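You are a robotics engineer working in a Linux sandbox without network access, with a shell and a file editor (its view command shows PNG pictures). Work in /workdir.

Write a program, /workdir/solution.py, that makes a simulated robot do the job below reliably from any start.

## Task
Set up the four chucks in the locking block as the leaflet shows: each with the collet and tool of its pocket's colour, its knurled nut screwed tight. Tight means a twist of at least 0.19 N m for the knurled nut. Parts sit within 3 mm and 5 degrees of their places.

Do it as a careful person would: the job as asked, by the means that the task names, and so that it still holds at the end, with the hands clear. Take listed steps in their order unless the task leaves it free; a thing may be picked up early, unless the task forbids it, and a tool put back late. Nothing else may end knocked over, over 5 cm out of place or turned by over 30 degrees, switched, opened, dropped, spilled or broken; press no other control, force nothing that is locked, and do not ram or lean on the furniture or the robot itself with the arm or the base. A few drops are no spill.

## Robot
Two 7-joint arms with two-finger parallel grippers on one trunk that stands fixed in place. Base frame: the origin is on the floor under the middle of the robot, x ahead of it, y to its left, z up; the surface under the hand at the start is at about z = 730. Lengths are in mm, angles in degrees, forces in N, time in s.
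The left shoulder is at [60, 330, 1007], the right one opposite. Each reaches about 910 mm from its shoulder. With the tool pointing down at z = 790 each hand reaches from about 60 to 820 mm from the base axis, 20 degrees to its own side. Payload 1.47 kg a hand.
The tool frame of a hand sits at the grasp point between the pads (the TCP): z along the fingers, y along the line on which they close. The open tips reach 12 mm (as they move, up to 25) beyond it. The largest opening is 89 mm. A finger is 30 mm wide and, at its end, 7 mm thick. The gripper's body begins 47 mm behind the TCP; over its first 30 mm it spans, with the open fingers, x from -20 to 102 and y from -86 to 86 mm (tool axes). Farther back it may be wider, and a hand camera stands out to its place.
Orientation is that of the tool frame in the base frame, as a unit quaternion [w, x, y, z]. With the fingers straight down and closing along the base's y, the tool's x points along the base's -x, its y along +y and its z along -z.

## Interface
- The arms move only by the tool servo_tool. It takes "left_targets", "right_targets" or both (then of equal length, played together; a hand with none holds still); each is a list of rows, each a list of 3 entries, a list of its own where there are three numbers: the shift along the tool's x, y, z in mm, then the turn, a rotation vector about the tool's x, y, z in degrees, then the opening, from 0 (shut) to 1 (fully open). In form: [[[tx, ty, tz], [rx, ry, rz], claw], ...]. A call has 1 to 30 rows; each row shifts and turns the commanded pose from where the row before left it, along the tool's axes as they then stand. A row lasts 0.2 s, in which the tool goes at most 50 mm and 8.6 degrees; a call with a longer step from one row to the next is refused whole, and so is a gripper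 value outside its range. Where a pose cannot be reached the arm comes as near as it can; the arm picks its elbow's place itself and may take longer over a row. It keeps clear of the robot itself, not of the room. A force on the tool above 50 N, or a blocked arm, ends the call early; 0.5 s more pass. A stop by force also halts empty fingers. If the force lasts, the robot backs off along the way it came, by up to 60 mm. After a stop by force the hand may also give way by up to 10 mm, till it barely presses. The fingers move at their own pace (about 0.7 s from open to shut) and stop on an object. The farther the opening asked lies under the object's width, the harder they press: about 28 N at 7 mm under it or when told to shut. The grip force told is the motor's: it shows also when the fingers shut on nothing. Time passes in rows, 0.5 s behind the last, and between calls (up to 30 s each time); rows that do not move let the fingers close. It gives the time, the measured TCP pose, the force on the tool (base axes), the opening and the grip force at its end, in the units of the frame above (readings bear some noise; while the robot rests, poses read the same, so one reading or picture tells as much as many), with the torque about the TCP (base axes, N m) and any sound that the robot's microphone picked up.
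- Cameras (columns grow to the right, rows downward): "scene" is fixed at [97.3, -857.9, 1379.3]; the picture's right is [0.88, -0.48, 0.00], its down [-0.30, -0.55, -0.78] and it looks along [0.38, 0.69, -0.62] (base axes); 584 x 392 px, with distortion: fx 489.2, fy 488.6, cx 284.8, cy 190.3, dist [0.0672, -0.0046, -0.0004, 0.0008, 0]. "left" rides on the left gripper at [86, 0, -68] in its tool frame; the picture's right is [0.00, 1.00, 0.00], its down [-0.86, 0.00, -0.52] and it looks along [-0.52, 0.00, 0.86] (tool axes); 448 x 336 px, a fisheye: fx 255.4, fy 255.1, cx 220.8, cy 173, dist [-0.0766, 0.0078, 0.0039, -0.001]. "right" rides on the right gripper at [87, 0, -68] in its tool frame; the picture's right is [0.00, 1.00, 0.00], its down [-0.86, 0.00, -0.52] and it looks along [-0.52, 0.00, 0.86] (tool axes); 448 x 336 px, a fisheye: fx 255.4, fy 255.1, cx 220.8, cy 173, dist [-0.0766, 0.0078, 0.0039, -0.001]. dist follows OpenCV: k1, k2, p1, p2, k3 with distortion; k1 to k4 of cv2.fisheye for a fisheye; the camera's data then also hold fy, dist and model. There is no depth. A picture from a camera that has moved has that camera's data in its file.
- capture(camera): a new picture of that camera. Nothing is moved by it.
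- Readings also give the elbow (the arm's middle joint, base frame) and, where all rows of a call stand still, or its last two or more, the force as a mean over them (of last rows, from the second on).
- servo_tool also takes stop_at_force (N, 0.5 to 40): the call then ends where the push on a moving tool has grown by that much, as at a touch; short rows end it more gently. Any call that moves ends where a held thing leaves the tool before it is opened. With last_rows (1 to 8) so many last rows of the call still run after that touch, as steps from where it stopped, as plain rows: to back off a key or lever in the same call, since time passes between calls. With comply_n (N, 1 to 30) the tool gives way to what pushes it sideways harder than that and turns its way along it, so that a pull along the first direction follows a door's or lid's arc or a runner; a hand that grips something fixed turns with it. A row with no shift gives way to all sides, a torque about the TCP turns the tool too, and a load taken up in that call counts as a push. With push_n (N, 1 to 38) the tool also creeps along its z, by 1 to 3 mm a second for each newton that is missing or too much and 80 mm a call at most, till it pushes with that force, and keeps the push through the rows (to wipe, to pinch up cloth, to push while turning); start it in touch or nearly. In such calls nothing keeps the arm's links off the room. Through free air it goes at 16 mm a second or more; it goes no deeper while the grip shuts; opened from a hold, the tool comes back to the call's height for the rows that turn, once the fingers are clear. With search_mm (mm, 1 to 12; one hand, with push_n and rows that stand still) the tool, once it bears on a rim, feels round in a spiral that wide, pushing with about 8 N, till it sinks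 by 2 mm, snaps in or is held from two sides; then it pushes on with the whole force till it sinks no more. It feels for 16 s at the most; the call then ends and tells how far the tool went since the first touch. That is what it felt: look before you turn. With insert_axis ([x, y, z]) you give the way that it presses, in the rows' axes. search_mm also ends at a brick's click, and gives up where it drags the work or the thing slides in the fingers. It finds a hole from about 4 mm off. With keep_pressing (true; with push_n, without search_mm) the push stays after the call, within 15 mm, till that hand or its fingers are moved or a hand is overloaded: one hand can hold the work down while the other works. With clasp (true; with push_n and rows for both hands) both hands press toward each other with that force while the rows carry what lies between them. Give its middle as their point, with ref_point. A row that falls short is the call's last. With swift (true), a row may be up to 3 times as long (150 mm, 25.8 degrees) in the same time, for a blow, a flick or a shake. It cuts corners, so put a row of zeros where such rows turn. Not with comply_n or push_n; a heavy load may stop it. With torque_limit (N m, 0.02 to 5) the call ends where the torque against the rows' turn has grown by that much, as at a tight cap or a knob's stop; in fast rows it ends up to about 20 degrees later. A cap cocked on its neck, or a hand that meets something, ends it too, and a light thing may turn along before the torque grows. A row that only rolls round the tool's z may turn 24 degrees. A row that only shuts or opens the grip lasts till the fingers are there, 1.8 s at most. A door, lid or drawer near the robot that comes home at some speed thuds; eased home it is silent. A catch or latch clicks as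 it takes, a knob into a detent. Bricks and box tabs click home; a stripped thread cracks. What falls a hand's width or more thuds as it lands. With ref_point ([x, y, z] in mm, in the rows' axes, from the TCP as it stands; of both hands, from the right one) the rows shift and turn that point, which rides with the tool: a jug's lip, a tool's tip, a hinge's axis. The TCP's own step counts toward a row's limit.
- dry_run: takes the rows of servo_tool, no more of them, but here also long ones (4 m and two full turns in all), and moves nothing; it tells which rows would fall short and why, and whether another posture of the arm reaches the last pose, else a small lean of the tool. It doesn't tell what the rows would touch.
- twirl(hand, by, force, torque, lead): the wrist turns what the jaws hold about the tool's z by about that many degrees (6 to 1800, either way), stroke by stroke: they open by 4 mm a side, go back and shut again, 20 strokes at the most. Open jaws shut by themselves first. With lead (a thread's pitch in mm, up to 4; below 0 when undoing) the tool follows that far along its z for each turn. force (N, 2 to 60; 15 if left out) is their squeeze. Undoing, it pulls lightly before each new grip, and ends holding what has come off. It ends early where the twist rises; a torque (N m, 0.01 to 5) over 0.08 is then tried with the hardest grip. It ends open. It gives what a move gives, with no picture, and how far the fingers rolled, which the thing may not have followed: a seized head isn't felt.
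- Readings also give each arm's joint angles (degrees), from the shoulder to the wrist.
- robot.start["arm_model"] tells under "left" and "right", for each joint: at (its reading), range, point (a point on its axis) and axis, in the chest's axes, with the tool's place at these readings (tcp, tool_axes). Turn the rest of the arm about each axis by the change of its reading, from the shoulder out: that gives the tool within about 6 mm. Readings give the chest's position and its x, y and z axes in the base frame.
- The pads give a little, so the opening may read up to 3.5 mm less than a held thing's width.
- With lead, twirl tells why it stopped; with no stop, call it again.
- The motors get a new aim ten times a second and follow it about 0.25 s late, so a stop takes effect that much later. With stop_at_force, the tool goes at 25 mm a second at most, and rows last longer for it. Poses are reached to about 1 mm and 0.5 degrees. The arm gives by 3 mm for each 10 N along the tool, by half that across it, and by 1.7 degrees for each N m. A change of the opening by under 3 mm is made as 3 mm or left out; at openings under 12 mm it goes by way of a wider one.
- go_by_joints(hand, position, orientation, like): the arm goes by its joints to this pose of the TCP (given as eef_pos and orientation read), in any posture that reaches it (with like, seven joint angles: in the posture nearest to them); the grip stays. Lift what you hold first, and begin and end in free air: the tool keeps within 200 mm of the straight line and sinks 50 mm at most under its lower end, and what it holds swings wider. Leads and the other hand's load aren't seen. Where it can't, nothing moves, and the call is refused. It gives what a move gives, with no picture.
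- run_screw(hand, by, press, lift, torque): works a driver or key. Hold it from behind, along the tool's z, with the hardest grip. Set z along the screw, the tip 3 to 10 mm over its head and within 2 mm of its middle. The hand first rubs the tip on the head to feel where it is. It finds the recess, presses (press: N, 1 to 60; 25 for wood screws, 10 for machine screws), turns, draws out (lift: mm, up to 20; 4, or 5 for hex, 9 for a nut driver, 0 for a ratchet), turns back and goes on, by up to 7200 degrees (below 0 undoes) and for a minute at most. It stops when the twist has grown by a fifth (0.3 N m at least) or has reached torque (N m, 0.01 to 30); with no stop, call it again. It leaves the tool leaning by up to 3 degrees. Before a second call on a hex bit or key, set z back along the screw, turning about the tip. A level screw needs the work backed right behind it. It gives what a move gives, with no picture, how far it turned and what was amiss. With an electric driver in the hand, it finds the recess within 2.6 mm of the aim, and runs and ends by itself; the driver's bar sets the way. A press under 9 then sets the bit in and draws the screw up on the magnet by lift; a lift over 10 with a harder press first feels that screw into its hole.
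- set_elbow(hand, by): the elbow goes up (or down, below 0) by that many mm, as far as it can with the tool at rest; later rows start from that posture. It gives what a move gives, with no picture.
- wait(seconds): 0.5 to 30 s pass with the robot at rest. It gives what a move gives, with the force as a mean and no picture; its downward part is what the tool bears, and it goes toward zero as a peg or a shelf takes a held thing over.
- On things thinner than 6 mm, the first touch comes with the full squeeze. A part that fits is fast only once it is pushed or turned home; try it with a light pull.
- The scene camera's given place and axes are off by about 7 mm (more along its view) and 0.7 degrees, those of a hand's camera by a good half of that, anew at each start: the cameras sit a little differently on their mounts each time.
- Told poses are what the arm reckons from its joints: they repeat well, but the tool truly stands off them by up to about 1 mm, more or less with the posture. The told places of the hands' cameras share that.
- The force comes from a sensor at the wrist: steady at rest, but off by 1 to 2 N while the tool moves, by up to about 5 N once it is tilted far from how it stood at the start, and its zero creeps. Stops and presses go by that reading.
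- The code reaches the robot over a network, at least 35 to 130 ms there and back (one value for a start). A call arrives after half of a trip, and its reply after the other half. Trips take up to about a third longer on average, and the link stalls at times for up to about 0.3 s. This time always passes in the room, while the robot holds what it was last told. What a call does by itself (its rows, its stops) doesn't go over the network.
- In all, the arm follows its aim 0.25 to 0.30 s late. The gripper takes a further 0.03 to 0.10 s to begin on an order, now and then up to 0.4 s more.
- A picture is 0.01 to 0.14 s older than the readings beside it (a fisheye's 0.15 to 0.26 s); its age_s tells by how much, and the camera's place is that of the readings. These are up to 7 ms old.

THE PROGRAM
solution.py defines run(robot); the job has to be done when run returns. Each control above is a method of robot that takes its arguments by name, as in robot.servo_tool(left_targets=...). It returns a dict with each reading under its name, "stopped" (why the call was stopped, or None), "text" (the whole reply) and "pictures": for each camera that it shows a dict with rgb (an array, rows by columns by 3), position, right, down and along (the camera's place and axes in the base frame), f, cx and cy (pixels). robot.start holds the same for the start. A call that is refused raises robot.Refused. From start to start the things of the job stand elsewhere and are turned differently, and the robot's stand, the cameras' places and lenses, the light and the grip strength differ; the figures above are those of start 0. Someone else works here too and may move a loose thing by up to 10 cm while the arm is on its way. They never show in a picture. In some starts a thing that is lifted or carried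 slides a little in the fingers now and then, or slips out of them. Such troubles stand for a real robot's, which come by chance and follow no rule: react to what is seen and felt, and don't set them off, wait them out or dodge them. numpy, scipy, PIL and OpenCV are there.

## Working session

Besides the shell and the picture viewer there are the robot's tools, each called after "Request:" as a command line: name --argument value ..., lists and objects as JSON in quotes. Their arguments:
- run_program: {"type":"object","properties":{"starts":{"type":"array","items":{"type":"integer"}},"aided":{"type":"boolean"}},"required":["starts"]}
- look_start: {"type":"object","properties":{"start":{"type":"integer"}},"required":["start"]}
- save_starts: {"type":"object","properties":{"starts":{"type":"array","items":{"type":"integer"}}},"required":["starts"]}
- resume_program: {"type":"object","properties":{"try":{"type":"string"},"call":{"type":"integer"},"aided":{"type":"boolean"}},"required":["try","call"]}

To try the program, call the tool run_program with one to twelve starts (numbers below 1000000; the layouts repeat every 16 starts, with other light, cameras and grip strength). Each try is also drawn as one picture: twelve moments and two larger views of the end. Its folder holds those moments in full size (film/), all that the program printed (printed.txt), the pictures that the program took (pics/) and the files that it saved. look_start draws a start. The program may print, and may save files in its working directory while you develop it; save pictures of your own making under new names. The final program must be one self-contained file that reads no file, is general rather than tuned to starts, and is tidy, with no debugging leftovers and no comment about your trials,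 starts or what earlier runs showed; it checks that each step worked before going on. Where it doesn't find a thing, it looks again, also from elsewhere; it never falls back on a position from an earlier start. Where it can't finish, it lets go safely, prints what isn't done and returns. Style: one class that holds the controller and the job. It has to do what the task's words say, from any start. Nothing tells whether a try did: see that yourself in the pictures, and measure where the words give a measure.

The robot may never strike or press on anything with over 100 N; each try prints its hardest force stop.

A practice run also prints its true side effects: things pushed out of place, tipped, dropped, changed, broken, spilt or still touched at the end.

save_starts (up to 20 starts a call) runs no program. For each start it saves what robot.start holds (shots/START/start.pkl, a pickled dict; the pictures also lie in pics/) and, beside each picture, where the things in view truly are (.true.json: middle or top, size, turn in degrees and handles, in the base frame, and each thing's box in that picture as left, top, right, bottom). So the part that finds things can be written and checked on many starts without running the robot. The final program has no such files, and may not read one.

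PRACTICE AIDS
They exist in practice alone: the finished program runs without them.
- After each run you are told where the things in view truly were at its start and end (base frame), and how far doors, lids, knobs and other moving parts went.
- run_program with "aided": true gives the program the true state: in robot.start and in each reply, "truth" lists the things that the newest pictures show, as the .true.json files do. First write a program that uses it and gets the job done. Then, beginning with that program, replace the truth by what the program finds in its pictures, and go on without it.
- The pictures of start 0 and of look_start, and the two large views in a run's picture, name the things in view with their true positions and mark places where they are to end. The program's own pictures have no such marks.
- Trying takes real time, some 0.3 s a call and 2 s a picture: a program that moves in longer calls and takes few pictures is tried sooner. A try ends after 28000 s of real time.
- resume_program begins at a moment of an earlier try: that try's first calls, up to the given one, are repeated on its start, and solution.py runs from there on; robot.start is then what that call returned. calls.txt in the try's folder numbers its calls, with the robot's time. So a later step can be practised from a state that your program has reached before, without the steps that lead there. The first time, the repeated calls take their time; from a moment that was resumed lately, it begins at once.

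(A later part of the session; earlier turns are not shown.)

```bash
cd /workdir/src; cat s3_plan.py s4_class.py
```

```text
# ---------------------------------------------------------------------------------------------- room and reach

def raised(frame, by):
    return pose(UP * by) @ frame


def terrain(leaflet, parts, allowance=0):
    """Height maps of all that is on the table, widened for the fingers, for the hand's body and for the arm."""
    width = LEAFLET.width / 2 + 10 if leaflet is not None else 450
    leaflet = pose((150, 0, TABLE_TOP)) @ turned('y', LEAFLET.lean) if leaflet is None else leaflet
    clouds = [carried(leaflet, grid([-10, 0], np.arange(-width, width, 3), np.arange(0, LEAFLET.length, 3)))]
    cloud = np.vstack(clouds + [carried(part.pose, skin_of(part.model)) for part in parts])
    height = fixture_map() + np.float32(allowance)
    np.maximum.at(height, map_cells(cloud), cloud[:, 2])
    fine, wide, far = [cv2.dilate(height, cv2.getStructuringElement(shape, (size, size)))
                       for shape, size in ((cv2.MORPH_CROSS, 3), (cv2.MORPH_ELLIPSE, 11), (cv2.MORPH_RECT, 49))]
    return Record(fine=fine, wide=wide, far=far)


def room_over(height, frames, points):
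    """For each of many poses, how far the points that it carries stay over a height map."""
    placed = carried(frames.astype(np.float32), points.astype(np.float32))
    return (placed[..., 2] - height[map_cells(placed)]).min(-1)


@lru_cache(None)
def finger_points(width):
    return np.vstack([box_skin(low, high, 5 if high[2] > finger_tip(width) - 10 else 8)
                      for low, high in finger_boxes(width)])


@lru_cache(None)
def body_points():
    return np.vstack([box_skin(low, high, 14 if high[2] > -100 else 24) for low, high in BODY_BOXES])


def hand_room(ground, frames, widths):
    """How far the hand could sink from each of many poses, at any of some openings."""
    fingers = np.vstack([finger_points(round(width)) for width in widths])
    return np.minimum(room_over(ground.fine, frames, fingers), room_over(ground.wide, frames, body_points()))


def letting_go(ground, model, seat, places, slack=0.0):
    """For many tool poses at a seat: what it costs to let go there, and how far short of them the hand must stay."""
    width = grip_width(model)
    drop = np.maximum(1 - hand_room(ground, places, (width, width + 9)), 0)
    return np.where(drop <= seat.drop + slack, 1.5 * drop + seat.cost, np.inf), drop


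def spare_seat(frame, drop=0.0, cost=0.0):
    return Record(pose=frame, pocket=None, final=False, keyed=False, drop=drop, cost=cost + abs(frame[1, 3]) / 100)


def turns_about_z(first=0.0):
    return np.array([turned('z', first + 15 * k) for k in range(24)])


def turn_angles(frames, frame):
    """By how much each of many poses is turned against one."""
    return np.degrees(np.arccos(np.clip((np.sum(frames[:, :3, :3] * frame[:3, :3], (1, 2)) - 1) / 2, -1, 1)))


def grip_width(model):
    return KINDS[model[0]].width or 2.0 * OUTLINES[model][1][0]


@lru_cache(None)
def grips(model):
    """The ways to hold a part, the best first: a cost, the hand's slant to the part's axis, its pose on the part."""
    width, skin, found = grip_width(model), skin_of(model, 3.0), []
    tip, boxes = finger_tip(width), [np.sort(box, 0) for box in finger_boxes(width + 1.5) + BODY_BOXES]
    for handle, slant in product(HANDLES[model[0]], range(-165, 181, 15)):
        for aim, across, deep in product(handle.aims, (0, -6, 6, -11, 11), (3, 6, 11)):
            frame = pose(UP * aim) @ turned('y', 180 + slant) @ pose((-across, 0, deep - tip))
            x, _, z = carried(inverse(frame), np.outer(np.arange(*handle.zone) + 0.5, UP)).T
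            held = np.mean((np.abs(x) < 14) & (z < tip - 1.5) & (z > tip - 38))
            points = carried(inverse(frame), skin)
            struck = (((points > low - (2, 0, 2)) & (points < high + (2, 0, 2))).all(1).any() for low, high in boxes)
            if held >= 0.2 and not any(struck):
                cost = abs(slant) / 3 + 15 * (1 - held) + abs(across) * (0.3 if slant == 0 else 0.1) + deep / 50
                found.append((cost + handle.cost + 0.5 * handle.aims.index(aim), slant, frame))
    return sorted(found, key=lambda grip: grip[0])


def arm_chain(model, joints):
    """For many postures: a point on each joint's axis, the axes, and the tool's pose, in the chest's frame."""
    turn, shift = np.tile(np.eye(3), (len(joints), 1, 1)), np.zeros((len(joints), 3))
    points, axes = [], []
    for axis, point, angles in zip(unit(model['axis']), np.array(model['point']), np.radians(joints - model['at']).T):
        points.append(turn @ point + shift)
        axes.append(turn @ axis)
        turn = turn @ Rotation.from_rotvec(angles[:, None] * axis).as_matrix()
        shift = points[-1] - turn @ point
    tools = np.tile(np.eye(4), (len(joints), 1, 1))
    tools[:, :3, :3], tools[:, :3, 3] = turn @ np.transpose(model['tool_axes']), turn @ np.array(model['tcp']) + shift
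    return np.stack(points, 1), np.stack(axes, 1), tools


def arm_postures(model, side, goals, joints=None, rounds=30):
    """Postures with the elbow up for many tool poses in the chest's frame, and whether each gets there."""
    tidy = joints is None
    if tidy:
        outward = goals[:, :3, 3] - 240 * goals[:, :3, 2] - model['point'][0]
        bearing, camera = [np.degrees(np.arctan2(v[:, 1], v[:, 0]))
                           for v in (outward, goals[:, :3, 0] * -goals[:, 2:3, 2] + goals[:, :3, 2] * goals[:, 2:3, 0])]
        joints = np.tile([0.0, 10, 0, 100, 0, 60, 0], (len(goals), 1))
        joints[:, 0], joints[:, 6] = -side * bearing, (side * ((camera - bearing + 180) % 360 - 180)).clip(-150, 150)
    low, high = np.transpose(model['range'])
    low, high = np.minimum(low + (8, 8, 8, 30, 8, 8, 12), joints), np.maximum(high - (8, 8, 8, 5, 8, 8, 12), joints)
    for left in range(rounds, 0, -1):
        points, axes, tools = arm_chain(model, joints)
        twist = Rotation.from_matrix(goals[:, :3, :3] @ tools[:, :3, :3].transpose(0, 2, 1)).as_rotvec()
        error = np.hstack([(goals - tools)[:, :3, 3] / 300, twist])[..., None]
        rates = np.concatenate([np.cross(axes, tools[:, None, :3, 3] - points) / 300, axes], 2)
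        wish = np.radians(joints * (0, 0, -0.5, 0, 0, 0, 0))[..., None] * (tidy and left > 8)
        jacobian = rates.transpose(0, 2, 1)
        step = (rates @ np.linalg.solve(jacobian @ rates + 1e-3 * np.eye(6), error - jacobian @ wish) + wish)[..., 0]
        step *= np.minimum(1, 0.4 / np.abs(step).max(1, keepdims=True).clip(1e-9))
        joints = (joints + np.degrees(step)).clip(low, high)
    return joints, np.linalg.norm(error[..., 0], axis=1) < 0.003


def strain(joints):
    """A cost for postures that leave the arm little freedom or take it across the trunk."""
    swing, _, twist, elbow, wrist, _, roll = joints.T
    return (np.maximum(np.abs(roll) - 100, 0) / 8 + np.abs(roll) / 90 + np.abs(wrist) / 30 + np.abs(twist) / 10
            + np.maximum(55 - elbow, 0) / 4 + np.maximum(elbow - 150, 0) / 4
            + np.maximum(swing - 55, 0) / 2 + np.maximum(swing - 68, 0) * 4)


def strokes(ground, part):
    """Level strokes of the shut fingers that roll or push a part into the open: a cost, the first and last pose."""
    skin, fingers = carried(part.pose, skin_of(part.model)), finger_points(0)
    alone = np.full(MAP_SHAPE, -1000, np.float32)
    np.maximum.at(alone, map_cells(skin), skin[:, 2])
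    alone = cv2.dilate(alone, None)
    clearance = sum(np.minimum(ndimage.distance_transform_edt(free) * MAP_CELL, enough) for free, enough in (
        ((ground.fine < skin[:, 2].min() + 6) & table_map(), 45), (ground.fine < skin[:, 2].min() + 70, 90)))
    middle, steps = skin.mean(0) * (1, 1, 0), np.arange(-70, 71, 2)
    # A part that stands on its head is pushed near the top, so that it tips over.
    depth = 6 if part.pose[2, 2] < -0.9 else 26
    for heading in range(0, 360, 30):
        ahead, aside = turned('z', heading)[:3, :2].T
        moves = skin + np.arange(0, 31, 5)[:, None, None] * ahead
        gaps = (moves[..., 2] - fixture_map()[map_cells(moves)]).min(1)
        moves = moves[np.minimum.accumulate(gaps) >= gaps[0] - 3]
        beyond = 5 * (len(moves) - 1) // 2
        for offset, turn in product((0, -15, 15, -30, 30), range(0, 360, 90)) if beyond >= 5 else ():
            frames = np.tile(turned('z', heading + turn) @ turned('y', 180), (len(steps), 1, 1))
            frames[:, :3, 3] = middle + offset * aside + steps[:, None] * ahead
            on_part, on_ground = -room_over(alone, frames, fingers), 1.5 - hand_room(ground, frames, (0,))
            crest = np.argmax(on_part > on_part.max() - 1)
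            last = min(crest + beyond, len(steps)) - 1
            lowest = np.maximum.accumulate(on_ground[last::-1])[::-1][:crest + 1]
            level = np.maximum(np.maximum(lowest, on_part[:crest + 1] - 3), on_part.max() - depth)
            first = np.argmin(level + (crest - np.arange(crest + 1)) / 8)
            if level[first] < on_part.max() - 1 and on_part.max() > 0:
                cost = abs(offset) / 5 + 2 * (turn % 180 == 0) - clearance[map_cells(moves[-1])].mean()
                cost -= min(on_part.max() - level[first], 12) / 2 + (on_part.max() - skin[:, 2].max()) / 2
                yield cost, raised(frames[first], level[first]), raised(frames[last], level[first])


def squared(hold):
    """A part's pose in the tool frame once the pads have brought its axis into the plane between them."""
    grip = carried(hold, UP * np.dot(hold[:3, 2], 15 * UP - hold[:3, 3]))
    frame = pose_along((0, 0, 0), hold[:3, 2] * (1, 0, 1), hold[:3, 0])
    frame[:3, 3] = grip * (1, 0, 1) - frame[:3, 2] * np.dot(grip - hold[:3, 3], hold[:3, 2])
    return frame


def name_of(part):
    kind, colour = part.model
    return kind if colour is None else COLOURS[colour] + ' ' + kind


class ChuckSetter:
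    """Finds the parts with the hand cameras and puts them together in the leaflet's order."""

    def __init__(self, robot):
        self.robot = robot
        self.state = dict(robot.start)
        self.arms = robot.start['arm_model']
        self.chest = pose(self.state['chest position'])
        self.chest[:3, :3] = np.transpose(self.state['chest axes'])
        self.opening = {hand: min(self.state[hand + '_width'], FULL_OPENING) for hand in SIDES}
        # Each arm reckons its own place a little differently, so each has its own idea of where the site is.
        self.site = {hand: pose((500, 0, 742)) for hand in SIDES}
        self.camera_error = {hand: np.zeros(6) for hand in SIDES}
        self.camera_seat = {hand: inverse(self.told_pose(hand)) @ self.start_view(hand).mount for hand in SIDES}
        self.woods = {hand: [] for hand in SIDES}
        self.leaflet = None
        self.parts = []
        self.stacks = [[] for _ in POCKETS]
        self.tight = [False for _ in POCKETS]
        self.load = None
        self.parked = set()
        self.failures = []
        self.jolted = False

    def told_pose(self, hand):
        w, x, y, z = self.state[hand + '_orientation']
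        return pose(self.state[hand + '_eef_pos'], Rotation.from_quat([x, y, z, w]).as_rotvec(degrees=True))

    def tool(self, hand):
        return inverse(self.site[hand]) @ self.told_pose(hand)

    def width(self, hand):
        return self.state[hand + '_width']

    def joints(self, hand):
        return np.array(self.state[hand + '_joint angles'])

    def start_view(self, hand):
        return make_view(hand, self.robot.start['pictures'][hand], self.robot.start[hand + '_width'])

    # ------------------------------------------------------------------------------------------ the site

    def aim(self, view):
        """Place a view's camera in the site by what is known so far."""
        error, mount = self.camera_error[view.hand], inverse(self.site[view.hand]) @ view.mount
        view.eye, view.tool = mount @ pose(error[:3], error[3:]), mount @ inverse(self.camera_seat[view.hand])
        view.clear = clear_pixels(view, view.tool, 2 if error.any() else 12)
        return view

    def read(self, view):
        """Work out what a view would show without any parts, and what its pixels look like."""
        view.bare_depth, view.bare_look = fixture_backdrop(self.aim(view), self.leaflet)
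        board, woods = view.rgb[(view.bare_look == WOOD) & (view.clear > 0)], self.woods[view.hand]
        if len(board) > 3000:
            woods.append(np.median(board, 0))
        wood = np.median(woods, 0) if woods else np.array([150.0, 132.0, 102.0])
        if len(board) > 3000:
            wood = wood * np.clip(woods[-1].sum() / wood.sum(), 0.88, 1.2)
        view.like, view.sprites = likeness(view, wood), {}
        stage(view, [])
        return view

    def find_block(self, views):
        """Put the site where the row of colour labels and pockets is; False if the views don't show it."""
        xs, ys = np.arange(-300, 500, 3), np.arange(-600, 600, 3)
        plane = grid(xs, ys, [BLOCK_TOP])
        maps = np.zeros((BLACK + 1, len(xs), len(ys)), np.float32)
        for view in map(self.aim, views):
            like = likeness(view, np.percentile(view.rgb[..., 1], 80) * np.array([1.12, 1, 0.8]))
            label = np.where(view.clear, like.argmax(0), UNKNOWN).astype(np.uint8)
            for material, layer in enumerate(maps):
                shown = sample(np.float32(label == material), project(view, plane)).reshape(layer.shape)
                np.maximum(layer, cv2.GaussianBlur(shown, (0, 0), 1.2), out=layer)
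        marks = [(c, -34, y + dy) for c, (_, y) in enumerate(POCKETS) for dy in (-12, 0, 12)]
        marks += [(BLACK, x, y) for x, y in POCKETS]
        fits = []
        for yaw in range(-20, 21, 2):
            score = sum(np.roll(maps[material], -np.rint(carried(turned('z', yaw), (x, y, 0))[:2] / 3).astype(int),
                                (0, 1)) for material, x, y in marks) / len(marks)
            row, column = np.unravel_index(score.argmax(), score.shape)
            fits.append((score.max(), xs[row], ys[column], yaw))
        score, x, y, yaw = max(fits)
        if score > 0.45:
            self.site = {hand: site @ pose((x, y, 0), yaw * UP) for hand, site in self.site.items()}
        return score > 0.45

    def calibrate(self, hand, views, height_slack):
        """Fit an arm's site and its camera's mount to the fixtures' edges; tells which share of them then fits."""
        contour, first = fixture_contour(), self.site[hand]
        slack = np.array([10, 10, height_slack, 2, 3, 3, 6, 0.5, 0.5, 0.5])

        def apply(values):
            self.site[hand], self.camera_error[hand] = first @ pose(values[:3], values[3] * UP), values[4:]
            for view in views:
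                view.eye = inverse(self.site[hand]) @ view.mount @ pose(values[4:7], values[7:])

        def misses(values):
            apply(values * slack)
            return np.concatenate([edge_misses(view, *found) for view, found in zip(views, edges)] + [values])

        values = np.concatenate([np.zeros(4), self.camera_error[hand]]) / slack
        for reach in (9, 6, 4, 3, 2):
            edges = [matched_edges(view, contour, reach) for view in map(self.aim, views)]
            values = least_squares(misses, values, loss='cauchy', f_scale=reach / 5, max_nfev=8).x
            apply(values * slack)
        shown = sum(np.count_nonzero(sample(view.clear, project(view, contour[:, :3]))) for view in views)
        return np.exp(-misses(values) ** 2).sum() / max(shown, 1)

    def calibrate_afresh(self, hand, views):
        """Calibrate an arm from the block's rough place, or from places round it till the edges fit."""
        rough = self.site[hand]
        for shift in sorted(grid((0, -10, 10), (0, -10, 10), (0, -10, 10)), key=np.linalg.norm):
            self.site[hand], self.camera_error[hand] = rough @ pose(shift), np.zeros(6)
            if self.calibrate(hand, views, 10.0) > 0.55:
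                return
        raise RuntimeError('the pictures of the %s hand do not fit the board' % hand)

    def find_leaflet(self, views):
        """Find the leaning leaflet, which stands in the hands' way behind the board."""
        yaws = np.arange(-20, 21, 2.5)
        places = grid(np.arange(130, 300, 6), np.arange(-240, 241, 12), [TABLE_TOP])
        face = grid([0], np.linspace(-0.49, 0.49, 15) * LEAFLET.width, (8, 25, 60, 120))
        frames = np.array([turned('z', yaw) @ turned('y', LEAFLET.lean) for yaw in yaws])
        points = np.float32(carried(frames, face) + places[:, None, None])
        score = 0
        for view in views:
            paper = np.maximum(view.like[WHITE], view.like[FLANK]) > view.like[TABLE]
            vote = np.where(paper, 1, -3 * (view.like[TABLE] > 50)) * (view.bare_look == TABLE) * view.clear
            score += sample(np.float32(vote), project(view, points)).sum(2)
        place, yaw = np.unravel_index(score.argmax(), score.shape)
        self.leaflet = pose(places[place]) @ frames[yaw]

    # ------------------------------------------------------------------------------------------ the parts

    def missing(self):
        """The kinds of part of which fewer are known than the job needs."""
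        known = [part.model for part in self.parts]
        return [model for model in OUTLINES if known.count(model) < (4 if model[1] is None else 1)]

    def others(self, part):
        return [other for other in self.parts if other is not part]

    def detect(self, views, rivals=()):
        """Add the missing parts that the views show: the plainest first, those whose edges don't fit last."""
        count, rivals, unsure = None, list(rivals), []
        while self.missing() and count != len(self.parts):
            count = len(self.parts)
            for view in views:
                stage(view, self.parts)
            material = {model: BLACK if model[1] is None else model[1] for model in self.missing()}
            found = seeds(sorted(set(material.values())), views)
            rivals += [fit_at(model, seed, best_views(views, seed, 5))
                       for model in material for seed in found[material[model]] if self.could_be_at(seed)]
            while rivals := self.ranked(rivals, views):
                guess = rivals.pop(0)
                near = best_views(views, patch_of(guess), 6)
                part, share = settle(guess, near, self.final_seats(guess), 30 if guess.model[1] is None else 8)
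                score, sight = support(part, near)
                self.log('found', part, share, score, sight)
                part.sure = share > SURE_SHARE
                if part.sure:
                    self.adopt(part, views)
                elif score > 0.5 * sight:
                    unsure.append((share, part))
        for _, part in sorted(unsure, key=lambda pair: -pair[0]):
            self.adopt(part, views)

    def could_be_at(self, point):
        """Whether a point lies before or beside the leaflet, whose pictures show parts too."""
        behind, across, _ = carried(inverse(self.leaflet), point)
        return behind < -8 or abs(across) > LEAFLET.width / 2 + 30

    def ranked(self, rivals, views):
        """Those of some guesses at missing parts that the views' colours speak for, the strongest first."""
        rivals = [part for part in rivals if part.model in self.missing()]
        supports = [support(part, best_views(views, patch_of(part), 8)) for part in rivals]
        return [rivals[k] for k in np.argsort([-score for score, _ in supports]) if supports[k][0] > 0.25 * supports[k][1]]

    def adopt(self, part, views):
        if part.model in self.missing() and self.could_be_at(patch_of(part)):
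            if not any(coincide(part, other) for other in self.parts):
                self.parts.append(with_slots(part, best_views(views, patch_of(part), 6)))
                for view in views:
                    stage(view, self.parts)

    def review(self, views, point=None):
        """Drop the loose parts that new views speak against or that lie round a point, and find them anew."""
        doubtful = []
        for part in [part for part in self.parts if not part.seated]:
            near = best_views(views, patch_of(part), 4)
            for view in near:
                stage(view, self.others(part))
            score, sight = support(part, near)
            if point is not None and np.linalg.norm(patch_of(part) - point) < 70:
                doubtful.append(part)
            elif len(near) > 1 and sight > 60 and score < 0.12 * sight:
                if polish(part, near, (1, 1, 1, 1, 1, 1), reaches=(3, 2))[1] < PRESENT_SHARE:
                    doubtful.append(part)
        self.parts = [part for part in self.parts if not any(part is other for other in doubtful)]
        self.detect(views, doubtful)

    def confirm(self, part, views):
        """Bring a standing part's pose up to date with new views; False if they don't show it so."""
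        for view in views:
            stage(view, self.others(part))
        fit, share = settle(part, views, self.final_seats(part))
        score, sight = support(fit, views)
        self.log('seen', fit, share, score, sight)
        if score <= 0.15 * sight or share < 0.45 or not is_standing(fit):
            return False
        vars(part).update(vars(with_slots(fit, views)), sure=True)
        return True
```

```bash
cd /workdir/src; cat s5_move.py dev_tail.py; cat ../dev/ed.py ../dev/odd.py ../dev/rv.py
```

```text
    # ------------------------------------------------------------------------------------------ motions

    def call(self, control, **arguments):
        """Use one of the robot's controls and keep its readings."""
        reply = getattr(self.robot, control)(**arguments)
        self.state.update(reply)
        return reply

    def servo(self, hand, rows, **options):
        """Play rows of shifts and turns; tells why they ended early, if they did."""
        rows = [[list(map(float, shift)), list(map(float, turn)), self.opening[hand] / FULL_OPENING]
                for shift, turn in rows]
        for first in range(0, len(rows), 30):
            stopped = self.call('servo_tool', **{hand + '_targets': rows[first:first + 30]}, **options)['stopped']
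            if stopped:
                return stopped
        return None

    def follow(self, hand, frames, **options):
        """Move the tool through poses that lie a row's step apart at the most."""
        steps = zip([self.tool(hand), *frames], frames)
        return self.servo(hand, [(carried(inverse(a), b[:3, 3]), turn_between(a, b)) for a, b in steps], **options)

    def glide(self, hand, goal, step=30.0, **options):
        """Move the tool along a straight line."""
        start = self.tool(hand)
        shift, turn = carried(inverse(start), goal[:3, 3]), turn_between(start, goal)
        count = int(max(np.linalg.norm(shift) / step, np.linalg.norm(turn) / 6)) + 1
        return self.follow(hand, [start @ pose(shift * k / count, turn * k / count) for k in range(1, count + 1)],
                           **options)

    def line_up(self, hand, goal, within=0.5):
        """Move the tool to a pose nearby, till its origin or the lower end of its load is really there."""
        point = self.load.hold[:3, 3] if self.load else np.zeros(3)
        for _ in range(5):
            tool = self.tool(hand)
            miss = carried(goal, point) - carried(tool, point)
            if np.hypot(*miss[:2]) < within and abs(miss[2]) < 1 and np.linalg.norm(turn_between(tool, goal)) < 0.8:
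                return
            self.require_free(self.glide(hand, goal, 15.0))
        self.require_at(hand, goal, 3.0)

    def require_at(self, hand, goal, within):
        tool = self.tool(hand)
        if np.linalg.norm((tool - goal)[:3, 3]) > within or np.linalg.norm(turn_between(tool, goal)) > 4:
            raise RuntimeError('the %s arm falls short of its goal' % hand)

    def require_free(self, stopped):
        if stopped:
            self.jolted |= 'force' in stopped
            raise RuntimeError('a move ended early: ' + stopped)

    def lower(self, hand, goal, force=5.0, step=3.0):
        """Move gently to a pose; True if something was touched on the way."""
        return self.glide(hand, goal, step, stop_at_force=force) is not None

    def set_fingers(self, hand, opening):
        opening = min(opening, FULL_OPENING)
        if opening != self.opening[hand]:
            self.opening[hand] = opening
            self.servo(hand, [(np.zeros(3), np.zeros(3))])

    def postures(self, hand, goals, joints=None):
        """For many tool poses: the arm's posture, and whether it gets there."""
        return arm_postures(self.arms[hand], SIDES[hand], inverse(self.chest) @ self.site[hand] @ goals, joints)

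    def arm_room(self, hand, ground, joints):
        """For many postures: the tool's pose, and how far the forearm stays over all that is on the table."""
        points, _, tools = arm_chain(self.arms[hand], joints)
        chest = inverse(self.site[hand]) @ self.chest
        forearm = carried(chest, np.linspace(points[:, 3], points[:, 4], 6, axis=1))
        return chest @ tools, (forearm[..., 2] - ground.far[map_cells(forearm)]).min(1) - 60

    def ground(self, wary=False):
        """What the arms must keep over; if wary, any part that is missing is taken to stand anywhere."""
        allowance = max(map(length_of, self.missing()), default=0) if wary else 0
        return terrain(self.leaflet, self.others(self.load and self.load.part), allowance)

    def way_room(self, hand, ground, first, last):
        """How far the hand, its load and the forearm stay clear at each step of a move by the joints."""
        tools, room = self.arm_room(hand, ground, np.linspace(first, last, 41))
        points = [body_points(), finger_points(round(self.width(hand)))[::5]]
        if self.load:
            points.append(carried(self.load.hold, skin_of(self.load.part.model, 8.0)))
        return np.minimum(room, room_over(ground.wide, tools, np.vstack(points)))

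    def overhead(self, hand, frame, height, joints=None):
        """A pose that the arm reaches over a given one, at a height or more, and its posture."""
        shoulder = carried(inverse(self.site[hand]) @ self.chest, self.arms[hand]['point'][0])
        lift, inward = max(height - frame[2, 3], 0), unit((shoulder - frame[:3, 3]) * (1, 1, 0))
        goals = np.array([pose(lift * (UP + share * inward)) @ frame for share in (0, 0.15, 0.3, 0.5)])
        joints, reached = self.postures(hand, goals, joints if joints is None else np.tile(joints, (4, 1)))
        return (goals[reached.argmax()], joints[reached.argmax()]) if reached.any() else None

    def travel(self, hand, goal):
        """Take a hand to a pose, rising as far as is needed to clear all on the way."""
        for other in SIDES:
            if other != hand and other not in self.parked:
                self.park(other)
        self.parked.discard(hand)
        self.cross(hand, goal)

    def cross(self, hand, goal):
        ground, start, now = self.ground(wary=True), self.tool(hand), self.joints(hand)
        final = self.overhead(hand, goal, -np.inf, self.postures(hand, goal[None])[0][0])
        margin = np.minimum(np.linspace(3, 163, 41), np.linspace(163, 3, 41)).clip(max=20)
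        for height in np.arange(min(start[2, 3], goal[2, 3]), 460, 20) if final else ():
            first = self.overhead(hand, start, height, now) if height > start[2, 3] else (start, now)
            last = self.overhead(hand, goal, height, final[1])
            if first and last and (self.way_room(hand, ground, first[1], last[1]) > margin).all():
                if first[0] is not start:
                    self.require_free(self.glide(hand, first[0]))
                self.sweep(hand, ground, *last)
                if height > goal[2, 3]:
                    self.require_free(self.glide(hand, goal))
                return
        self.log('noway', None, hand, start, goal, now, final)
        raise RuntimeError('there is no clear way for the %s hand' % hand)

    def sweep(self, hand, ground, goal, joints):
        """Bring an arm to a pose and posture by its joints, in legs so short that the robot makes no detour."""
        way = np.linspace(self.joints(hand), joints, 41)
        tools = self.arm_room(hand, ground, way)[0]
        places = tools[:, :3, 3]
        bulge = np.linalg.norm(places - np.linspace(places[0], places[-1], 41), axis=1).max()
        if bulge > 110 or places[:, 2].min() < places[[0, -1], 2].min() - 30:
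            self.sweep(hand, ground, tools[20], way[20])
            self.sweep(hand, ground, goal, joints)
            return
        try:
            self.swing(hand, goal, joints)
        except self.robot.Refused:
            self.log('refused', None, hand, way[0], joints)
            self.require_free(self.follow(hand, [*tools[1:-1], goal]))
        self.log('swept', None, hand, (self.tool(hand) - goal)[:3, 3], self.joints(hand) - joints, joints)
        self.require_at(hand, goal, 8.0)

    def swing(self, hand, goal, joints):
        goal = self.site[hand] @ goal
        x, y, z, w = Rotation.from_matrix(goal[:3, :3]).as_quat().tolist()
        self.require_free(self.call('go_by_joints', hand=hand, position=goal[:3, 3].tolist(),
                                    orientation=[w, x, y, z], like=joints.tolist())['stopped'])

    def park(self, hand):
        side = SIDES[hand]
        rest = self.chest @ pose((260, 600 * side, 20), 235 * side * UP) @ turned('y', 180)
        self.cross(hand, inverse(self.site[hand]) @ rest)
        self.parked.add(hand)

    # ------------------------------------------------------------------------------------------ looking

    def snap(self, hand):
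        """A new view from where a hand is, once it has come to rest."""
        self.call('wait', seconds=0.5)
        return make_view(hand, self.call('capture', camera=hand)['pictures'][hand], self.width(hand))

    def viewpoints(self, hand, point, choices):
        """Tool poses that have a point in the picture's middle, for choices of distance, turn and outward lean."""
        shoulder = carried(inverse(self.site[hand]) @ self.chest, self.arms[hand]['point'][0])
        bearing = np.degrees(np.arctan2(*(point - shoulder)[1::-1]))
        frames = []
        for distance, turn, lean in choices:
            frame = turned('z', bearing) @ turned('y', -lean) @ turned('z', 180 + SIDES[hand] * turn) @ turned('y', 180)
            frames.append(pose(point - carried(frame @ self.camera_seat[hand], distance * UP)) @ frame)
        return np.array(frames)

    def view_of(self, hand, point, distance, turn, lean):
        """A list with the view of a point taken that way, or an empty one if the arm can't get there."""
        goal = self.viewpoints(hand, np.array(point, float), [(distance, turn, lean)])
        if not self.postures(hand, goal)[1][0]:
            return []
        self.travel(hand, goal[0])
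        return [self.snap(hand)]

    def nearer_hand(self, point):
        return 'left' if carried(self.site['left'], point)[1] > 0 else 'right'

    def close_views(self, point, count, views=(), target=None):
        """Add near and open views of a point to those given, each from another side, till there are so many."""
        views, hand = list(views), self.nearer_hand(point)
        choices = grid((190, 240, 300), np.arange(-150, 151, 30), (0, 20, 40, 55))
        goals, ground = self.viewpoints(hand, point, choices), self.ground(wary=True)
        joints, reached = self.postures(hand, goals)
        room = np.minimum(room_over(ground.far, goals, np.vstack([body_points(), finger_points(89)])[::9]),
                          self.arm_room(hand, ground, joints)[1])
        eyes = (goals @ self.camera_seat[hand])[:, :3, 3]
        sight = np.linspace(point, eyes, 60, axis=1)[:, 3:]
        hidden = (sight[..., 2] < terrain(self.leaflet, self.others(target)).wide[map_cells(sight)]).sum(1)
        plain = choices[:, 0] / 12 + strain(joints) / 3 + 6 * hidden.clip(max=4)
        plain += np.maximum(angle_between(eyes - point, UP) - 32, 0) / 2 + np.where(reached & (room > 15), 0, np.inf)
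        while len(views) < count:
            cost = plain + np.abs(joints - self.joints(hand)).max(1) / 40
            for view in views:
                cost += np.maximum(45 - angle_between(eyes - point, view.eye[:3, 3] - point), 0) / 2
            if not np.isfinite(cost).any():
                raise RuntimeError('the %s hand has no place to look from' % hand)
            self.travel(hand, goals[cost.argmin()])
            self.set_fingers(hand, FULL_OPENING)
            views.append(self.read(self.snap(hand)))
        return views

    def table_views(self, hand, turn=0):
        """Views straight down on a hand's half of the table."""
        side, views = SIDES[hand], []
        self.set_fingers(hand, FULL_OPENING)
        for x, y in ((-120, 330), (70, 390), (70, 130), (-120, 110)):
            views += self.view_of(hand, (x, side * y, TABLE_TOP), 330, turn, 30 if turn == 0 else 15)
        return views

    def site_views(self, hand):
        """Views of a hand's half of the table and, from all sides, of the block."""
        views = self.table_views(hand)
        for turn, lean in ((0, 5), (80, 15), (150, 10), (-80, 15), (-150, 10)):
            views += self.view_of(hand, (0, 75 * SIDES[hand], BLOCK_TOP), 230, turn, lean)
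        return views

    def feel_height(self, hand):
        """Touch the block's top with the fingertips, and put the site at that height."""
        spot = np.array([0, 75.0 * SIDES[hand], BLOCK_TOP])
        goals = np.array([pose(spot, turn * UP) @ turned('y', 180) @ pose(-finger_tip(0) * UP) for turn in (0, 180)])
        joints, reached = self.postures(hand, goals)
        goal = goals[np.argmin(strain(joints) + 1000 * ~reached)]
        self.travel(hand, raised(goal, 120))
        self.set_fingers(hand, 0.0)
        if not self.lower(hand, raised(goal, 10), step=5.0) and self.lower(hand, raised(goal, -10), 3.0, 0.6):
            self.call('wait', seconds=0.5)
            self.site[hand] = self.site[hand] @ pose(UP * (self.tool(hand) - goal)[2, 3])
        self.glide(hand, raised(goal, 120))
        self.set_fingers(hand, FULL_OPENING)

    def survey(self):
        """Find the block, set the cameras right by it, and find the leaflet and the parts."""
        views = [self.start_view(hand) for hand in SIDES]
        for hand, x in product(SIDES, (-50, 100)):
            if self.find_block(views):
                break
            views += self.view_of(hand, (x, 120 * SIDES[hand], TABLE_TOP), 400, 0, 30)
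        else:
            if not self.find_block(views):
                raise RuntimeError('the locking block is not to be seen')
        for hand in SIDES:
            self.site[hand] = self.site['left']
            views += self.site_views(hand)
            own = [view for view in views if view.hand == hand]
            self.calibrate_afresh(hand, own)
            self.feel_height(hand)
            self.calibrate(hand, own, 0.01)
        self.find_leaflet([self.read(view) for view in views])
        self.detect([self.read(view) for view in views])


# ======================= development only =======================
import pickle as _pk, time as _tm, os as _os, traceback as _tb
np.set_printoptions(suppress=True, linewidth=220, precision=1)
_LOG = open('log.txt', 'w')
import builtins as _b
def print(*a, file=None, flush=None):
    _b.print(*a, file=_LOG, flush=True)
    if file is None: _b.print(*a)
_TN = {'twist drill': 0, 'reamer': 1, 'edge finder': 2, 'spot drill': 3}
def _model(n):
    if n == 'collet chuck': return ('chuck', None)
    if n == 'knurled nut': return ('nut', None)
    if n in _TN: return ('tool', _TN[n])
    if n.endswith(' collet'): return ('collet', COLOURS.index(n.split()[0]))
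def centre_of(part): return carried(part.pose, UP * length_of(part.model) / 2)
class Dev(ChuckSetter):
    n = 0; last = None
    def call(self, control, **a):
        r = ChuckSetter.call(self, control, **a)
        self.n += 1
        for h in SIDES:
            if a.get('hand') == h or h + '_targets' in a: self.last = h
        if r.get('stopped') and 'as much as was asked' not in r['stopped']: print('   #%d STOP %s: %s' % (self.n, control, r['stopped'][:150]))
        for k in r:
            if 'sound' in k or 'heard' in k: print('   #%d %s %s' % (self.n, k, r[k]))
        return r
    slipped = (); rnd = None
    def sweep(self, hand, ground, goal, joints):
        f = '/workdir/dev/slip.txt'
        if self.load and _os.path.exists(f) and not getattr(self.load, 'drawn', False):
            self.load.drawn = True; P = eval(open(f).read()); kind = self.load.part.model[0]
            if self.rnd is None: self.rnd = np.random.default_rng(int(self.site['left'][1, 3] * 1000) % 9973 + P.get('seed', 0))
            if self.slipped.count(kind) < P.get('most', 2) and self.rnd.random() < P.get(kind, 0):
                self.slipped += (kind,); q = self.joints(hand); q = q + (joints - q) * self.rnd.uniform(0.15, 1) ** 2
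                ChuckSetter.sweep(self, hand, ground, self.arm_room(hand, ground, q[None])[0][0], q)
                print('SLIP', kind, centre_of(moved(self.load.part, self.tool(hand) @ self.load.hold)), file=_LOG)
                self.opening[hand] = self.width(hand) + 14
                self.servo(hand, [(self.rnd.normal(size=3) * (12, 12, 0), self.rnd.normal(size=3) * 2)] * 2); self.set_fingers(hand, 0.0)
                raise RuntimeError('simulated slip')
        ChuckSetter.sweep(self, hand, ground, goal, joints)
    def snap(self, hand):
        v = ChuckSetter.snap(self, hand); self.lastpic = (self.n, hand); return v
    def true(self, p):
        T = self.state.get('truth')
        if T is None: return None
        T = T['things'] if isinstance(T, dict) else T
        c = carried(self.site[self.last or 'left'], centre_of(p))
        C = [t for t in T if _model(t['name']) == p.model]
        return min(C, key=lambda t: np.linalg.norm(c - t['centre'])) if C else None
    def err(self, p):
        t = self.true(p); S = self.site[self.last or 'left']; tilt = angle_between(p.pose[:3, 2], UP)
        if t is None: return 'at %s tilt %.0f' % (centre_of(p), tilt)
        W = S @ p.pose; s = 'err %s tilt %.1f/%s' % (carried(S, centre_of(p)) - t['centre'], tilt, t['tilt'])
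        if p.model[0] == 'chuck': s += ' spin %.1f' % ((np.degrees(np.arctan2(W[1, 0], W[0, 0])) - t['yaw']) % 180 - 90)
        return s
    def log(self, tag, part, *a):
        h = self.last; s = ''; f = lambda v: ' '.join('%.2f' % x if x < 2 else '%.0f' % x for x in v)
        if part is None:
            print('#%d t%.0f %s' % (self.n, self.state['time_s'], tag), *[x.round(1 if tag != 'noway' else 3).tolist() if isinstance(x, np.ndarray) else x for x in a], file=_LOG); return
        if tag in ('track', 'hold', 'check'):
            d = inverse(self.tool(h))[:3, :3] @ (patch_of(a[0]) - patch_of(part))
            s = 'mv %s rot %s %s %s' % (d, turn_between(self.tool(h), a[0].pose @ inverse(part.pose) @ self.tool(h)), self.err(a[0]), f(a[1:]))
        elif tag == 'plan':
            m = a[0]; s = 'at %s tilt %.0f %s cost %.0f slant %d open %d -> %s %s' % (centre_of(part), angle_between(part.pose[:3, 2], UP), m.hand, m.cost, m.slant, m.opening, m.seat.pose[:3, 3], m.seat.final)
        elif tag == 'shut': s = 'w %.1f g %.0f' % (self.width(h), self.state[h + '_grip_force'])
        elif tag in ('seen', 'found'): s = '%s %s %s' % (centre_of(part).round(), self.err(part), f(a))
        else: s = ' '.join('%.1f' % x if isinstance(x, float) else str(x) for x in a)
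        print('#%d t%.0f %s %s: %s' % (self.n, self.state['time_s'], tag, name_of(part), s), file=self.logfile(), flush=True)
        if tag in ('track', 'hold', 'check', 'seen', 'found'):
            fit = a[0] if tag in ('track', 'hold', 'check') else part
            self.rec.append(dict(tag=tag, pic=self.lastpic, model=part.model, before=part.pose.copy(), after=fit.pose.copy(), true=self.true(fit), width=self.width(h), values=a[fit is not part:],
                                 others=[Record(**vars(p)) for p in self.others(part)], slots=part.slots_known))
    def succeeds(self, step, *a):
        def f():
            try: step(*a)
            except (ValueError, LookupError, cv2.error): print('BUG', _tb.format_exc()[-900:]); raise
        return ChuckSetter.succeeds(self, f)
    def logfile(self): return _LOG
    def checkpoint(self, tag):
        d = {k: v for k, v in vars(self).items() if k not in ('robot', 'state', 'rec', 'survey')}; d['state'] = {k: v for k, v in self.state.items() if k != 'pictures'}
        _pk.dump(d, open('ck_%s.pkl' % tag, 'wb')); print('== checkpoint', tag, 'call', self.n, 'cpu %.0f' % _tm.process_time(), file=_LOG)
    def survey(self):
        ChuckSetter.survey(self)
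        print('site', {h: s[:3, 3] for h, s in self.site.items()}, self.camera_error, 'leaflet', self.leaflet[:2, 3], 'missing', self.missing(), file=_LOG)
    def advance(self, part):
        self.checkpoint('%04d' % self.n)
        ChuckSetter.advance(self, part)
    def tighten(self, pocket):
        self.checkpoint('%04d' % self.n)
        ChuckSetter.tighten(self, pocket)
def run(robot):
    R = '/workdir/dev/resume.txt'; t0 = _tm.time()
    if _os.path.exists(R) and robot.start['time_s'] > 0:
        J = Dev.__new__(Dev); vars(J).update(_pk.load(open(open(R).read().strip(), 'rb'))); J.robot = robot; J.state.update(robot.start); J.survey = lambda: None
    else: J = Dev(robot)
    J.rec = []
    try: J.run()
    except Exception: print(_tb.format_exc()[-1200:])
    J.checkpoint('end'); _pk.dump(J.rec, open('rec.pkl', 'wb')); print('real %.0f s' % (_tm.time() - t0))
import os
os.chdir('/workdir/src')
def sub(f,a,b):
    s=open(f).read(); assert s.count(a)==1,(f,a[:60],s.count(a)); open(f,'w').write(s.replace(a,b))
def between(f,a,b,new):
    s=open(f).read(); assert s.count(a)==1,(f,a[:60],s.count(a)); i=s.index(a); j=s.index(b,i+1) if b else len(s); open(f,'w').write(s[:i]+new+s[j:])
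# odd.py run... : the unusual lines of the logs
import sys,re,numpy as np
def vec(s,k):
    m=re.search(k+r' \[([^\]]*)\]',s); return np.array(m.group(1).split(),float) if m else np.zeros(3)
for d in sys.argv[1:]:
    print('=====',d); last=None; plan=None
    for l in open(f'/workdir/runs/{d}/log.txt'):
        l=re.sub(r'\[ +','[',re.sub(' +',' ',l.rstrip())); w=l.split()
        if not w or l.startswith('==') or l.startswith('site') or 'STOP twirl' in l: continue
        tag=w[2] if l.startswith('#') else ''
        odd=True
        def tl():
            m=re.search(r'tilt ([\d.]+)/(\d+)',l); return abs(float(m.group(1))-float(m.group(2))) if m else 0
        if tag=='plan': plan=l; odd=float(re.search(r'cost (\d+)',l).group(1))>22 or 'False' in l
        elif tag in('shut',): odd=False
        elif tag=='cross': odd='True' in l
        elif tag=='swept': V=[np.array(x.split(','),float) for x in re.findall(r'\[([^\]]*)\]',l)]; odd=np.abs(V[0]).max()>2.5 or np.abs(V[1][[1,3,4,5,6]]).max()>30
        elif tag=='shift': odd=np.abs(vec(l,':')).max()>1
        elif tag=='down': odd='(0, 0, 0)' not in l or float(w[-1])>2 or float(w[-1])<-2
        elif tag=='twirl': odd='rose' in l and float(w[-2])>200 or 'None' in l and float(w[-2])<900
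        elif tag in('found','seen','track'): odd=np.abs(vec(l,'err')).max()>(2.5 if tag=='found' else 2.3) or tl()>4 or float(w[-3])<0.36 or np.abs(vec(l,'mv')).max()>1.5
        elif tag=='check': odd=np.abs(vec(l,'mv')).max()>1.5 or float(w[-3])<0.36
        elif tag=='hold': odd=np.abs(vec(l,'err')).max()>2.3 or tl()>2.5 or float(w[-1])<0.35
        if odd and l!=last: print(l[:175]); last=l
# views of a run: rv.Run(dir).view(call)
from ds import *
import os
class Run:
    def __init__(s,d,ck='end'):
        s.d=d=d if d.startswith('/') else '/workdir/runs/'+d
        s.J=ChuckSetter.__new__(ChuckSetter); vars(s.J).update(pickle.load(open(f'{d}/ck_{ck}.pkl','rb')))
        s.rec=pickle.load(open(f'{d}/rec.pkl','rb')) if os.path.exists(f'{d}/rec.pkl') else []
        caps=[int(l.split()[0]) for l in open(f'{d}/calls.txt') if l.strip().endswith('capture')]
        pics=[f for f in sorted(glob.glob(f'{d}/pics/*.png'),key=lambda f:int(os.path.basename(f).split('_')[0])) if not os.path.basename(f).startswith('000_')]
        s.pic=dict(zip(caps[::-1],pics[::-1]))
        if int(os.path.basename(d)[:3])<=23:
            ref=[int(l.split()[0][1:]) for l in open(d+'/log.txt') if ' refused ' in l]
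            for r in s.rec: r['pic']=(r['pic'][0]-sum(x<r['pic'][0] for x in ref),r['pic'][1])
    def view(s,call,width=88.8):
        f=s.pic[call]; hand='left' if 'left' in os.path.basename(f) else 'right'
        v=s.J.read(make_view(hand,load_pic(f),width)); v.file=f; return v
def draw(v,parts,c,half=40,size=420,fix=True,im=None):
    im,T=crop(v,v.rgb if im is None else im,c,half,size); im=np.ascontiguousarray(im)
    stage(v,parts)
    for k,p in enumerate(parts):
        for u in T(project(v,contour_of(p,v)[:,:3])): cv2.circle(im,tuple((u*4).round().astype(int)),4,(0,255,255) if k else (255,0,255),-1,cv2.LINE_AA,2)
    if fix:
        for u in T(project(v,fixture_contour()[:,:3])): cv2.circle(im,tuple((u*4).round().astype(int)),4,(255,128,0),-1,cv2.LINE_AA,2)
    return im
def show(ims,cols=4):
    while len(ims)%cols: ims=ims+[0*ims[0]]
    cv2.imwrite('/workdir/dev/t.png',np.vstack([np.hstack(ims[i:i+cols]) for i in range(0,len(ims),cols)])[...,::-1])
def part_of(r,key='after'): return Record(model=r['model'],pose=r[key] if r[key] is not None else r['before'],slots_known=r['slots'],seated=False)
```

```bash
cd /workdir/dev; mv slip.txt slip.off; grep -n "" ../runs/024_start24/log.txt | sed -n '/#11[0-9][0-9] /,/#13[5-9][0-9] /p' | grep -v "swept\|checkpoint" | cut -c1-210 | head -90
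```

```text
511:#1108 t1515 found nut: [165.  27.  -1.] err [ 0.3 -0.   0.3] tilt 179.0/180 0.51 369 1245
512:#1108 t1515 plan nut: at [164.5  27.2  -0.7] tilt 179 right cost 71 slant -150 open 62 -> [-135.    80.    22.4] False
517:#1116 t1530 track nut: mv [0.4 0.8 0.1] rot [ 0.  -0.4  0. ] err [-1.2  0.5 -0.1] tilt 178.8/180 0.41 573 1146
518:#1120 t1535 track nut: mv [ 0.1  0.  -0.1] rot [ 0.3 -1.3  0.2] err [-1.1  0.5  0.1] tilt 178.0/180 0.35 563 1180
519:#1122 t1537 shut nut: w 40.5 g 21
520:#1125 t1540 hold nut: mv [0.1 0.4 0.1] rot [-0.1 -0.  -0.3] err [-0.7  1.4 -0. ] tilt 177.9/180 0.34
522:#1130 t1547 hold nut: mv [0.1 0.3 0.1] rot [ 0. -0.  0.] err [-0.7  0.4 -0. ] tilt 179.7/178 0.38
523:#1130 t1547 shift nut: [ 1.  -0.2  0. ]
524:#1135 t1553 down nut: (0, 0, 0) True 1.2
533:#1154 t1581 found nut: [-135.   82.   12.] err [ 0.8 -0.4  0.9] tilt 179.3/180 0.56 1026 1337
534:#1154 t1581 plan nut: at [-135.    81.8   11.9] tilt 179 right cost 58 slant -120 open 62 -> [-123.8 -320.    21. ] False
539:#1162 t1599 track nut: mv [ 0.5  1.1 -0.4] rot [-0.   0.6 -0. ] err [-0.2 -0.1  1. ] tilt 178.7/180 0.52 929 1124
540:#1165 t1603 track nut: mv [ 0.3  0.  -0.4] rot [-0.   0.5  0. ] err [-0.3 -0.3  1.5] tilt 178.2/180 0.46 908 1146
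541:#1166 t1604 shut nut: w 41.1 g 20
542:#1169 t1607 hold nut: mv [-0.2  0.5 -0.3] rot [0.  0.  0.1] err [-0.6  0.2  2.1] tilt 178.1/180 0.43
545:#1175 t1617 hold nut: mv [0.2 0.  0.2] rot [-0.  -0.  -0.1] err [-0.4  0.8  1.4] tilt 90.1/88 0.20
546:#1175 t1617 shift nut: [-0.1  0.4  0. ]
547:#1186 t1628 down nut: (0, 0, 0) True 1.4
553:#1201 t1647 found nut: [-137. -316.   22.] err [-0.5  0.8  0.2] tilt 90.9/90 0.56 931 1155
554:#1201 t1647 plan nut: at [-137.  -315.9   21.7] tilt 91 right cost 62 slant 75 open 62 -> [-100. -160.    0.] False
556:#1205 t1676 track nut: mv [ 0.  -0.4 -0. ] rot [-0.1  0.4 -0.2] err [-0.5  0.4  0.1] tilt 90.6/90 0.52 1095 1436
557:#1212 t1682 track nut: mv [ 0.3  0.3 -0. ] rot [0.  0.4 0.1] err [-0.8  0.8  0.1] tilt 90.2/90 0.61 893 1328
558:#1215 t1686 shut nut: w 41.6 g 21
559:#1218 t1688 hold nut: mv [1.2 0.8 0.3] rot [ 0.   1.3 -0.6] err [-0.4  0.9  0.2] tilt 89.0/90 0.53
561:#1223 t1694 hold nut: mv [ 0.   0.1 -0. ] rot [-0.  -0.  -0.1] err [-1.   0.2  1.2] tilt 0.3/1 0.61
562:#1223 t1694 shift nut: [ 1.2 -1.1  0. ]
563:#1228 t1699 hold nut: mv [-0.  0. -0.] rot [-0.  -0.  -0.1] err [-0.9 -0.2  0.9] tilt 0.3/1 0.63
565:#1233 t1703 hold nut: mv [0. 0. 0.] rot [-0. -0.  0.] err [-1.  -0.1  0.3] tilt 0.1/1 0.60
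566:#1233 t1703 shift nut: [ 0.9 -0.9  0. ]
567:#1238 t1708 hold nut: mv [ 0. -0. -0.] rot [-0. -0. -0.] err [-1.2  0.1  0.1] tilt 0.1/1 0.63
569:#1243 t1712 hold nut: mv [ 0.  0. -0.] rot [-0. -0. -0.] err [-1.4 -0.4  0.8] tilt 0.1/1 0.59
570:#1243 t1712 shift nut: [ 0.8 -1.   0. ]
571:#1248 t1716 hold nut: mv [-0. -0. -0.] rot [-0.  -0.  -0.1] err [-1.5 -0.  -0. ] tilt 0.1/1 0.64
572:Trouble: the nut does not go into its place
574:#1253 t1721 hold nut: mv [ 0. -0.  0.] rot [-0.  -0.  -0.1] err [-0.7  0.3  0.7] tilt 0.1/1 0.63
575:#1253 t1721 shift nut: [0.4 0.  0. ]
576:#1257 t1725 hold nut: mv [0. 0. 0.] rot [-0. -0. -0.] err [-0.7  0.   0.8] tilt 0.2/1 0.64
578:#1262 t1730 hold nut: mv [ 0. -0.  0.] rot [-0. -0.  0.] err [-0.8 -0.2  0.4] tilt 0.1/1 0.62
579:#1262 t1730 shift nut: [0. 0. 0.]
580:#1266 t1734 hold nut: mv [-0.  0. -0.] rot [-0. -0. -0.] err [-1.3  0.   0.6] tilt 0.1/1 0.64
582:#1271 t1738 hold nut: mv [ 0. -0. -0.] rot [-0. -0.  0.] err [-0.7  0.7  1. ] tilt 0.1/1 0.62
583:#1271 t1738 shift nut: [0.3 0.  0. ]
584:#1275 t1742 hold nut: mv [ 0.  0. -0.] rot [-0. -0. -0.] err [-1.1  0.8  0.5] tilt 0.1/1 0.64
585:Trouble: the nut does not go into its place
591:#1297 t1775 found nut: [-100.    1.   12.] err [-0.6  1.  -0. ] tilt 0.0/0 0.80 873 1265
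595:#1304 t1783 seen nut: [-99.   1.  11.] err [-0.3  0.9 -0.4] tilt 0.0/0 0.78 923 1253
596:#1304 t1783 plan nut: at [-99.3   1.2  11.1] tilt 0 right cost 8 slant 0 open 62 -> [ 0.  37.5 93. ] True
598:#1310 t1791 track nut: mv [-0.3 -0.1 -0. ] rot [ 0. -0.  0.] err [-0.5  0.7 -0.4] tilt 0.0/0 0.68 1188 1394
599:#1313 t1794 track nut: mv [ 0.   0.2 -0. ] rot [0. 0. 0.] err [-0.3  0.6 -0.4] tilt 0.0/0 0.59 1339 1446
600:#1314 t1796 shut nut: w 41.6 g 21
601:#1317 t1798 hold nut: mv [-0.2  0.6 -0.2] rot [ 0.  0. -0.] err [-1.1  0.4 -0.3] tilt 0.3/0 0.51
603:#1322 t1805 hold nut: mv [-0.1  0.1 -0.1] rot [-0.  0. -0.] err [-0.2  0.9 -0.1] tilt 0.3/0 0.54
604:#1322 t1805 shift nut: [-0.   0.3  0. ]
605:#1325 t1813 down nut: (0, 0, 0) True -0.1
606:#1329 t1817 check nut: mv [-0.1  0.2 -0.6] rot [ 0.1  0.1 -0. ] err [-1.   1.5  0.3] tilt 0.1/0 0.60 782 1150
610:#1339 t1892 twirl nut: None 1080.0 126.5
611:   #1341 STOP twirl: the twist at the wrist rose to the torque asked for
612:#1341 t1914 twirl nut: the twist at the wrist rose to the torque asked for 1.0 126.6
613:#1344 t1917 check nut: mv [-0.   0.5 -0.7] rot [0.  0.5 0. ] err [-1.   1.1  0.3] tilt 0.5/0 0.55 677 1176
616:#1351 t1990 twirl nut: None 1080.0 125.5
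```

```bash
cd /workdir/dev; grep -v "swept\|checkpoint" ../runs/024_start23/log.txt | awk -F'[# ]' '{n=$2+0; if (n==0) n=last; last=n; if ((n>=285 && n<=420)) print}' | cut -c1-200 | head -70
```

```text
#298 t449 found chuck: [-135.   79.   23.] err [ 0.8 -1.1  0.4] tilt 89.9/90 spin 89.9 0.61 2309 2827
#298 t449 plan chuck: at [-135.5   78.8   23.4] tilt 90 left cost 32 slant 45 open 52 -> [   0.  -112.5    6. ] True
#302 t458 track chuck: mv [-0.1  0.6  0.6] rot [-0.1 -0.1  0.3] err [ 1.3 -0.5  0.1] tilt 90.0/90 spin 89.7 0.61 713 1321
#306 t462 track chuck: mv [-0.1  0.1 -0.4] rot [-0.1  0.1  0.1] err [ 1.1 -0.4  0.4] tilt 89.9/90 spin 89.7 0.51 456 1071
#307 t464 shut chuck: w 31.1 g 28
#310 t468 hold chuck: mv [-0.2  0.2 -0.3] rot [ 0.  -0.   0.1] err [14.8  0.6 25.5] tilt 90.1/32 spin -17.2 0.16
#315 t477 hold chuck: mv [ 0.9 -0.3  8.7] rot [ 0.4  7.1 -1.7] err [ 0.9  6.  -7.6] tilt 7.3/30 spin -4.4 0.41
#320 t482 hold chuck: mv [-0. -0. -0.] rot [ 0.2 -0.  -0.2] err [ 0.8  6.6 -6.8] tilt 0.1/23 spin -2.7 0.44
#320 t482 shift chuck: [-0.2  0.1  0. ]
#324 t488 hold chuck: mv [ 0. -0.  0.] rot [-0.2 -0.   0.4] err [ 1.3  6.8 -6.5] tilt 0.1/23 spin -3.0 0.41
#329 t493 hold chuck: mv [ 0. -0.  0.] rot [-0.1 -0.   0.2] err [ 1.1  6.6 -7. ] tilt 0.2/23 spin -3.2 0.42
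#329 t493 shift chuck: [-0.4  0.   0. ]
#333 t499 hold chuck: mv [0.  0.1 0. ] rot [-0.1 -0.   0.2] err [ 1.4  7.3 -7. ] tilt 0.5/23 spin -3.2 0.41
#338 t505 hold chuck: mv [ 0. -0. -0.] rot [ 0.1 -0.  -0.1] err [ 0.9  7.  -6.7] tilt 0.1/24 spin -2.6 0.40
#338 t505 shift chuck: [-0.   0.2  0. ]
#342 t511 hold chuck: mv [0.1 0.1 0. ] rot [ 0.3 -0.  -0.4] err [ 1.5  7.6 -7.4] tilt 0.1/25 spin -2.3 0.42
Trouble: the chuck does not go into its place
#347 t518 hold chuck: mv [-0.2 -0.1 -0.2] rot [-0.  0.  0.] err [-5.2  3.8 -6.3] tilt 0.2/22 spin -2.1 0.44
#347 t518 shift chuck: [-0.4  0.2  0. ]
#355 t531 down chuck: (0, 0, 0) True 35.9
#357 t532 hold chuck: mv [ 0.  -0.1  0. ] rot [ 0. -0.  0.] err [-5.5  3.6 -6.5] tilt 0.4/22 spin -2.0 0.44
#361 t540 down chuck: (-1.5, 0, 0) True 35.6
#365 t547 down chuck: (1.5, 0, 0) True 35.2
#373 t558 down chuck: (0, 1.4, 0) True 35.2
#377 t565 down chuck: (0, -1.4, 0) True 35.2
#383 t575 down chuck: (-3, 0, 0) True 35.0
#388 t583 down chuck: (3, 0, 0) True 34.9
#392 t590 down chuck: (-1.7, 1.5, 0) True 35.1
#400 t601 down chuck: (1.7, -1.5, 0) True 34.8
#405 t608 down chuck: (-1.7, -1.5, 0) True 34.6
#413 t619 down chuck: (1.7, 1.5, 0) True 34.5
#420 t629 down chuck: (-4.5, 0, 0) True 34.6
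```

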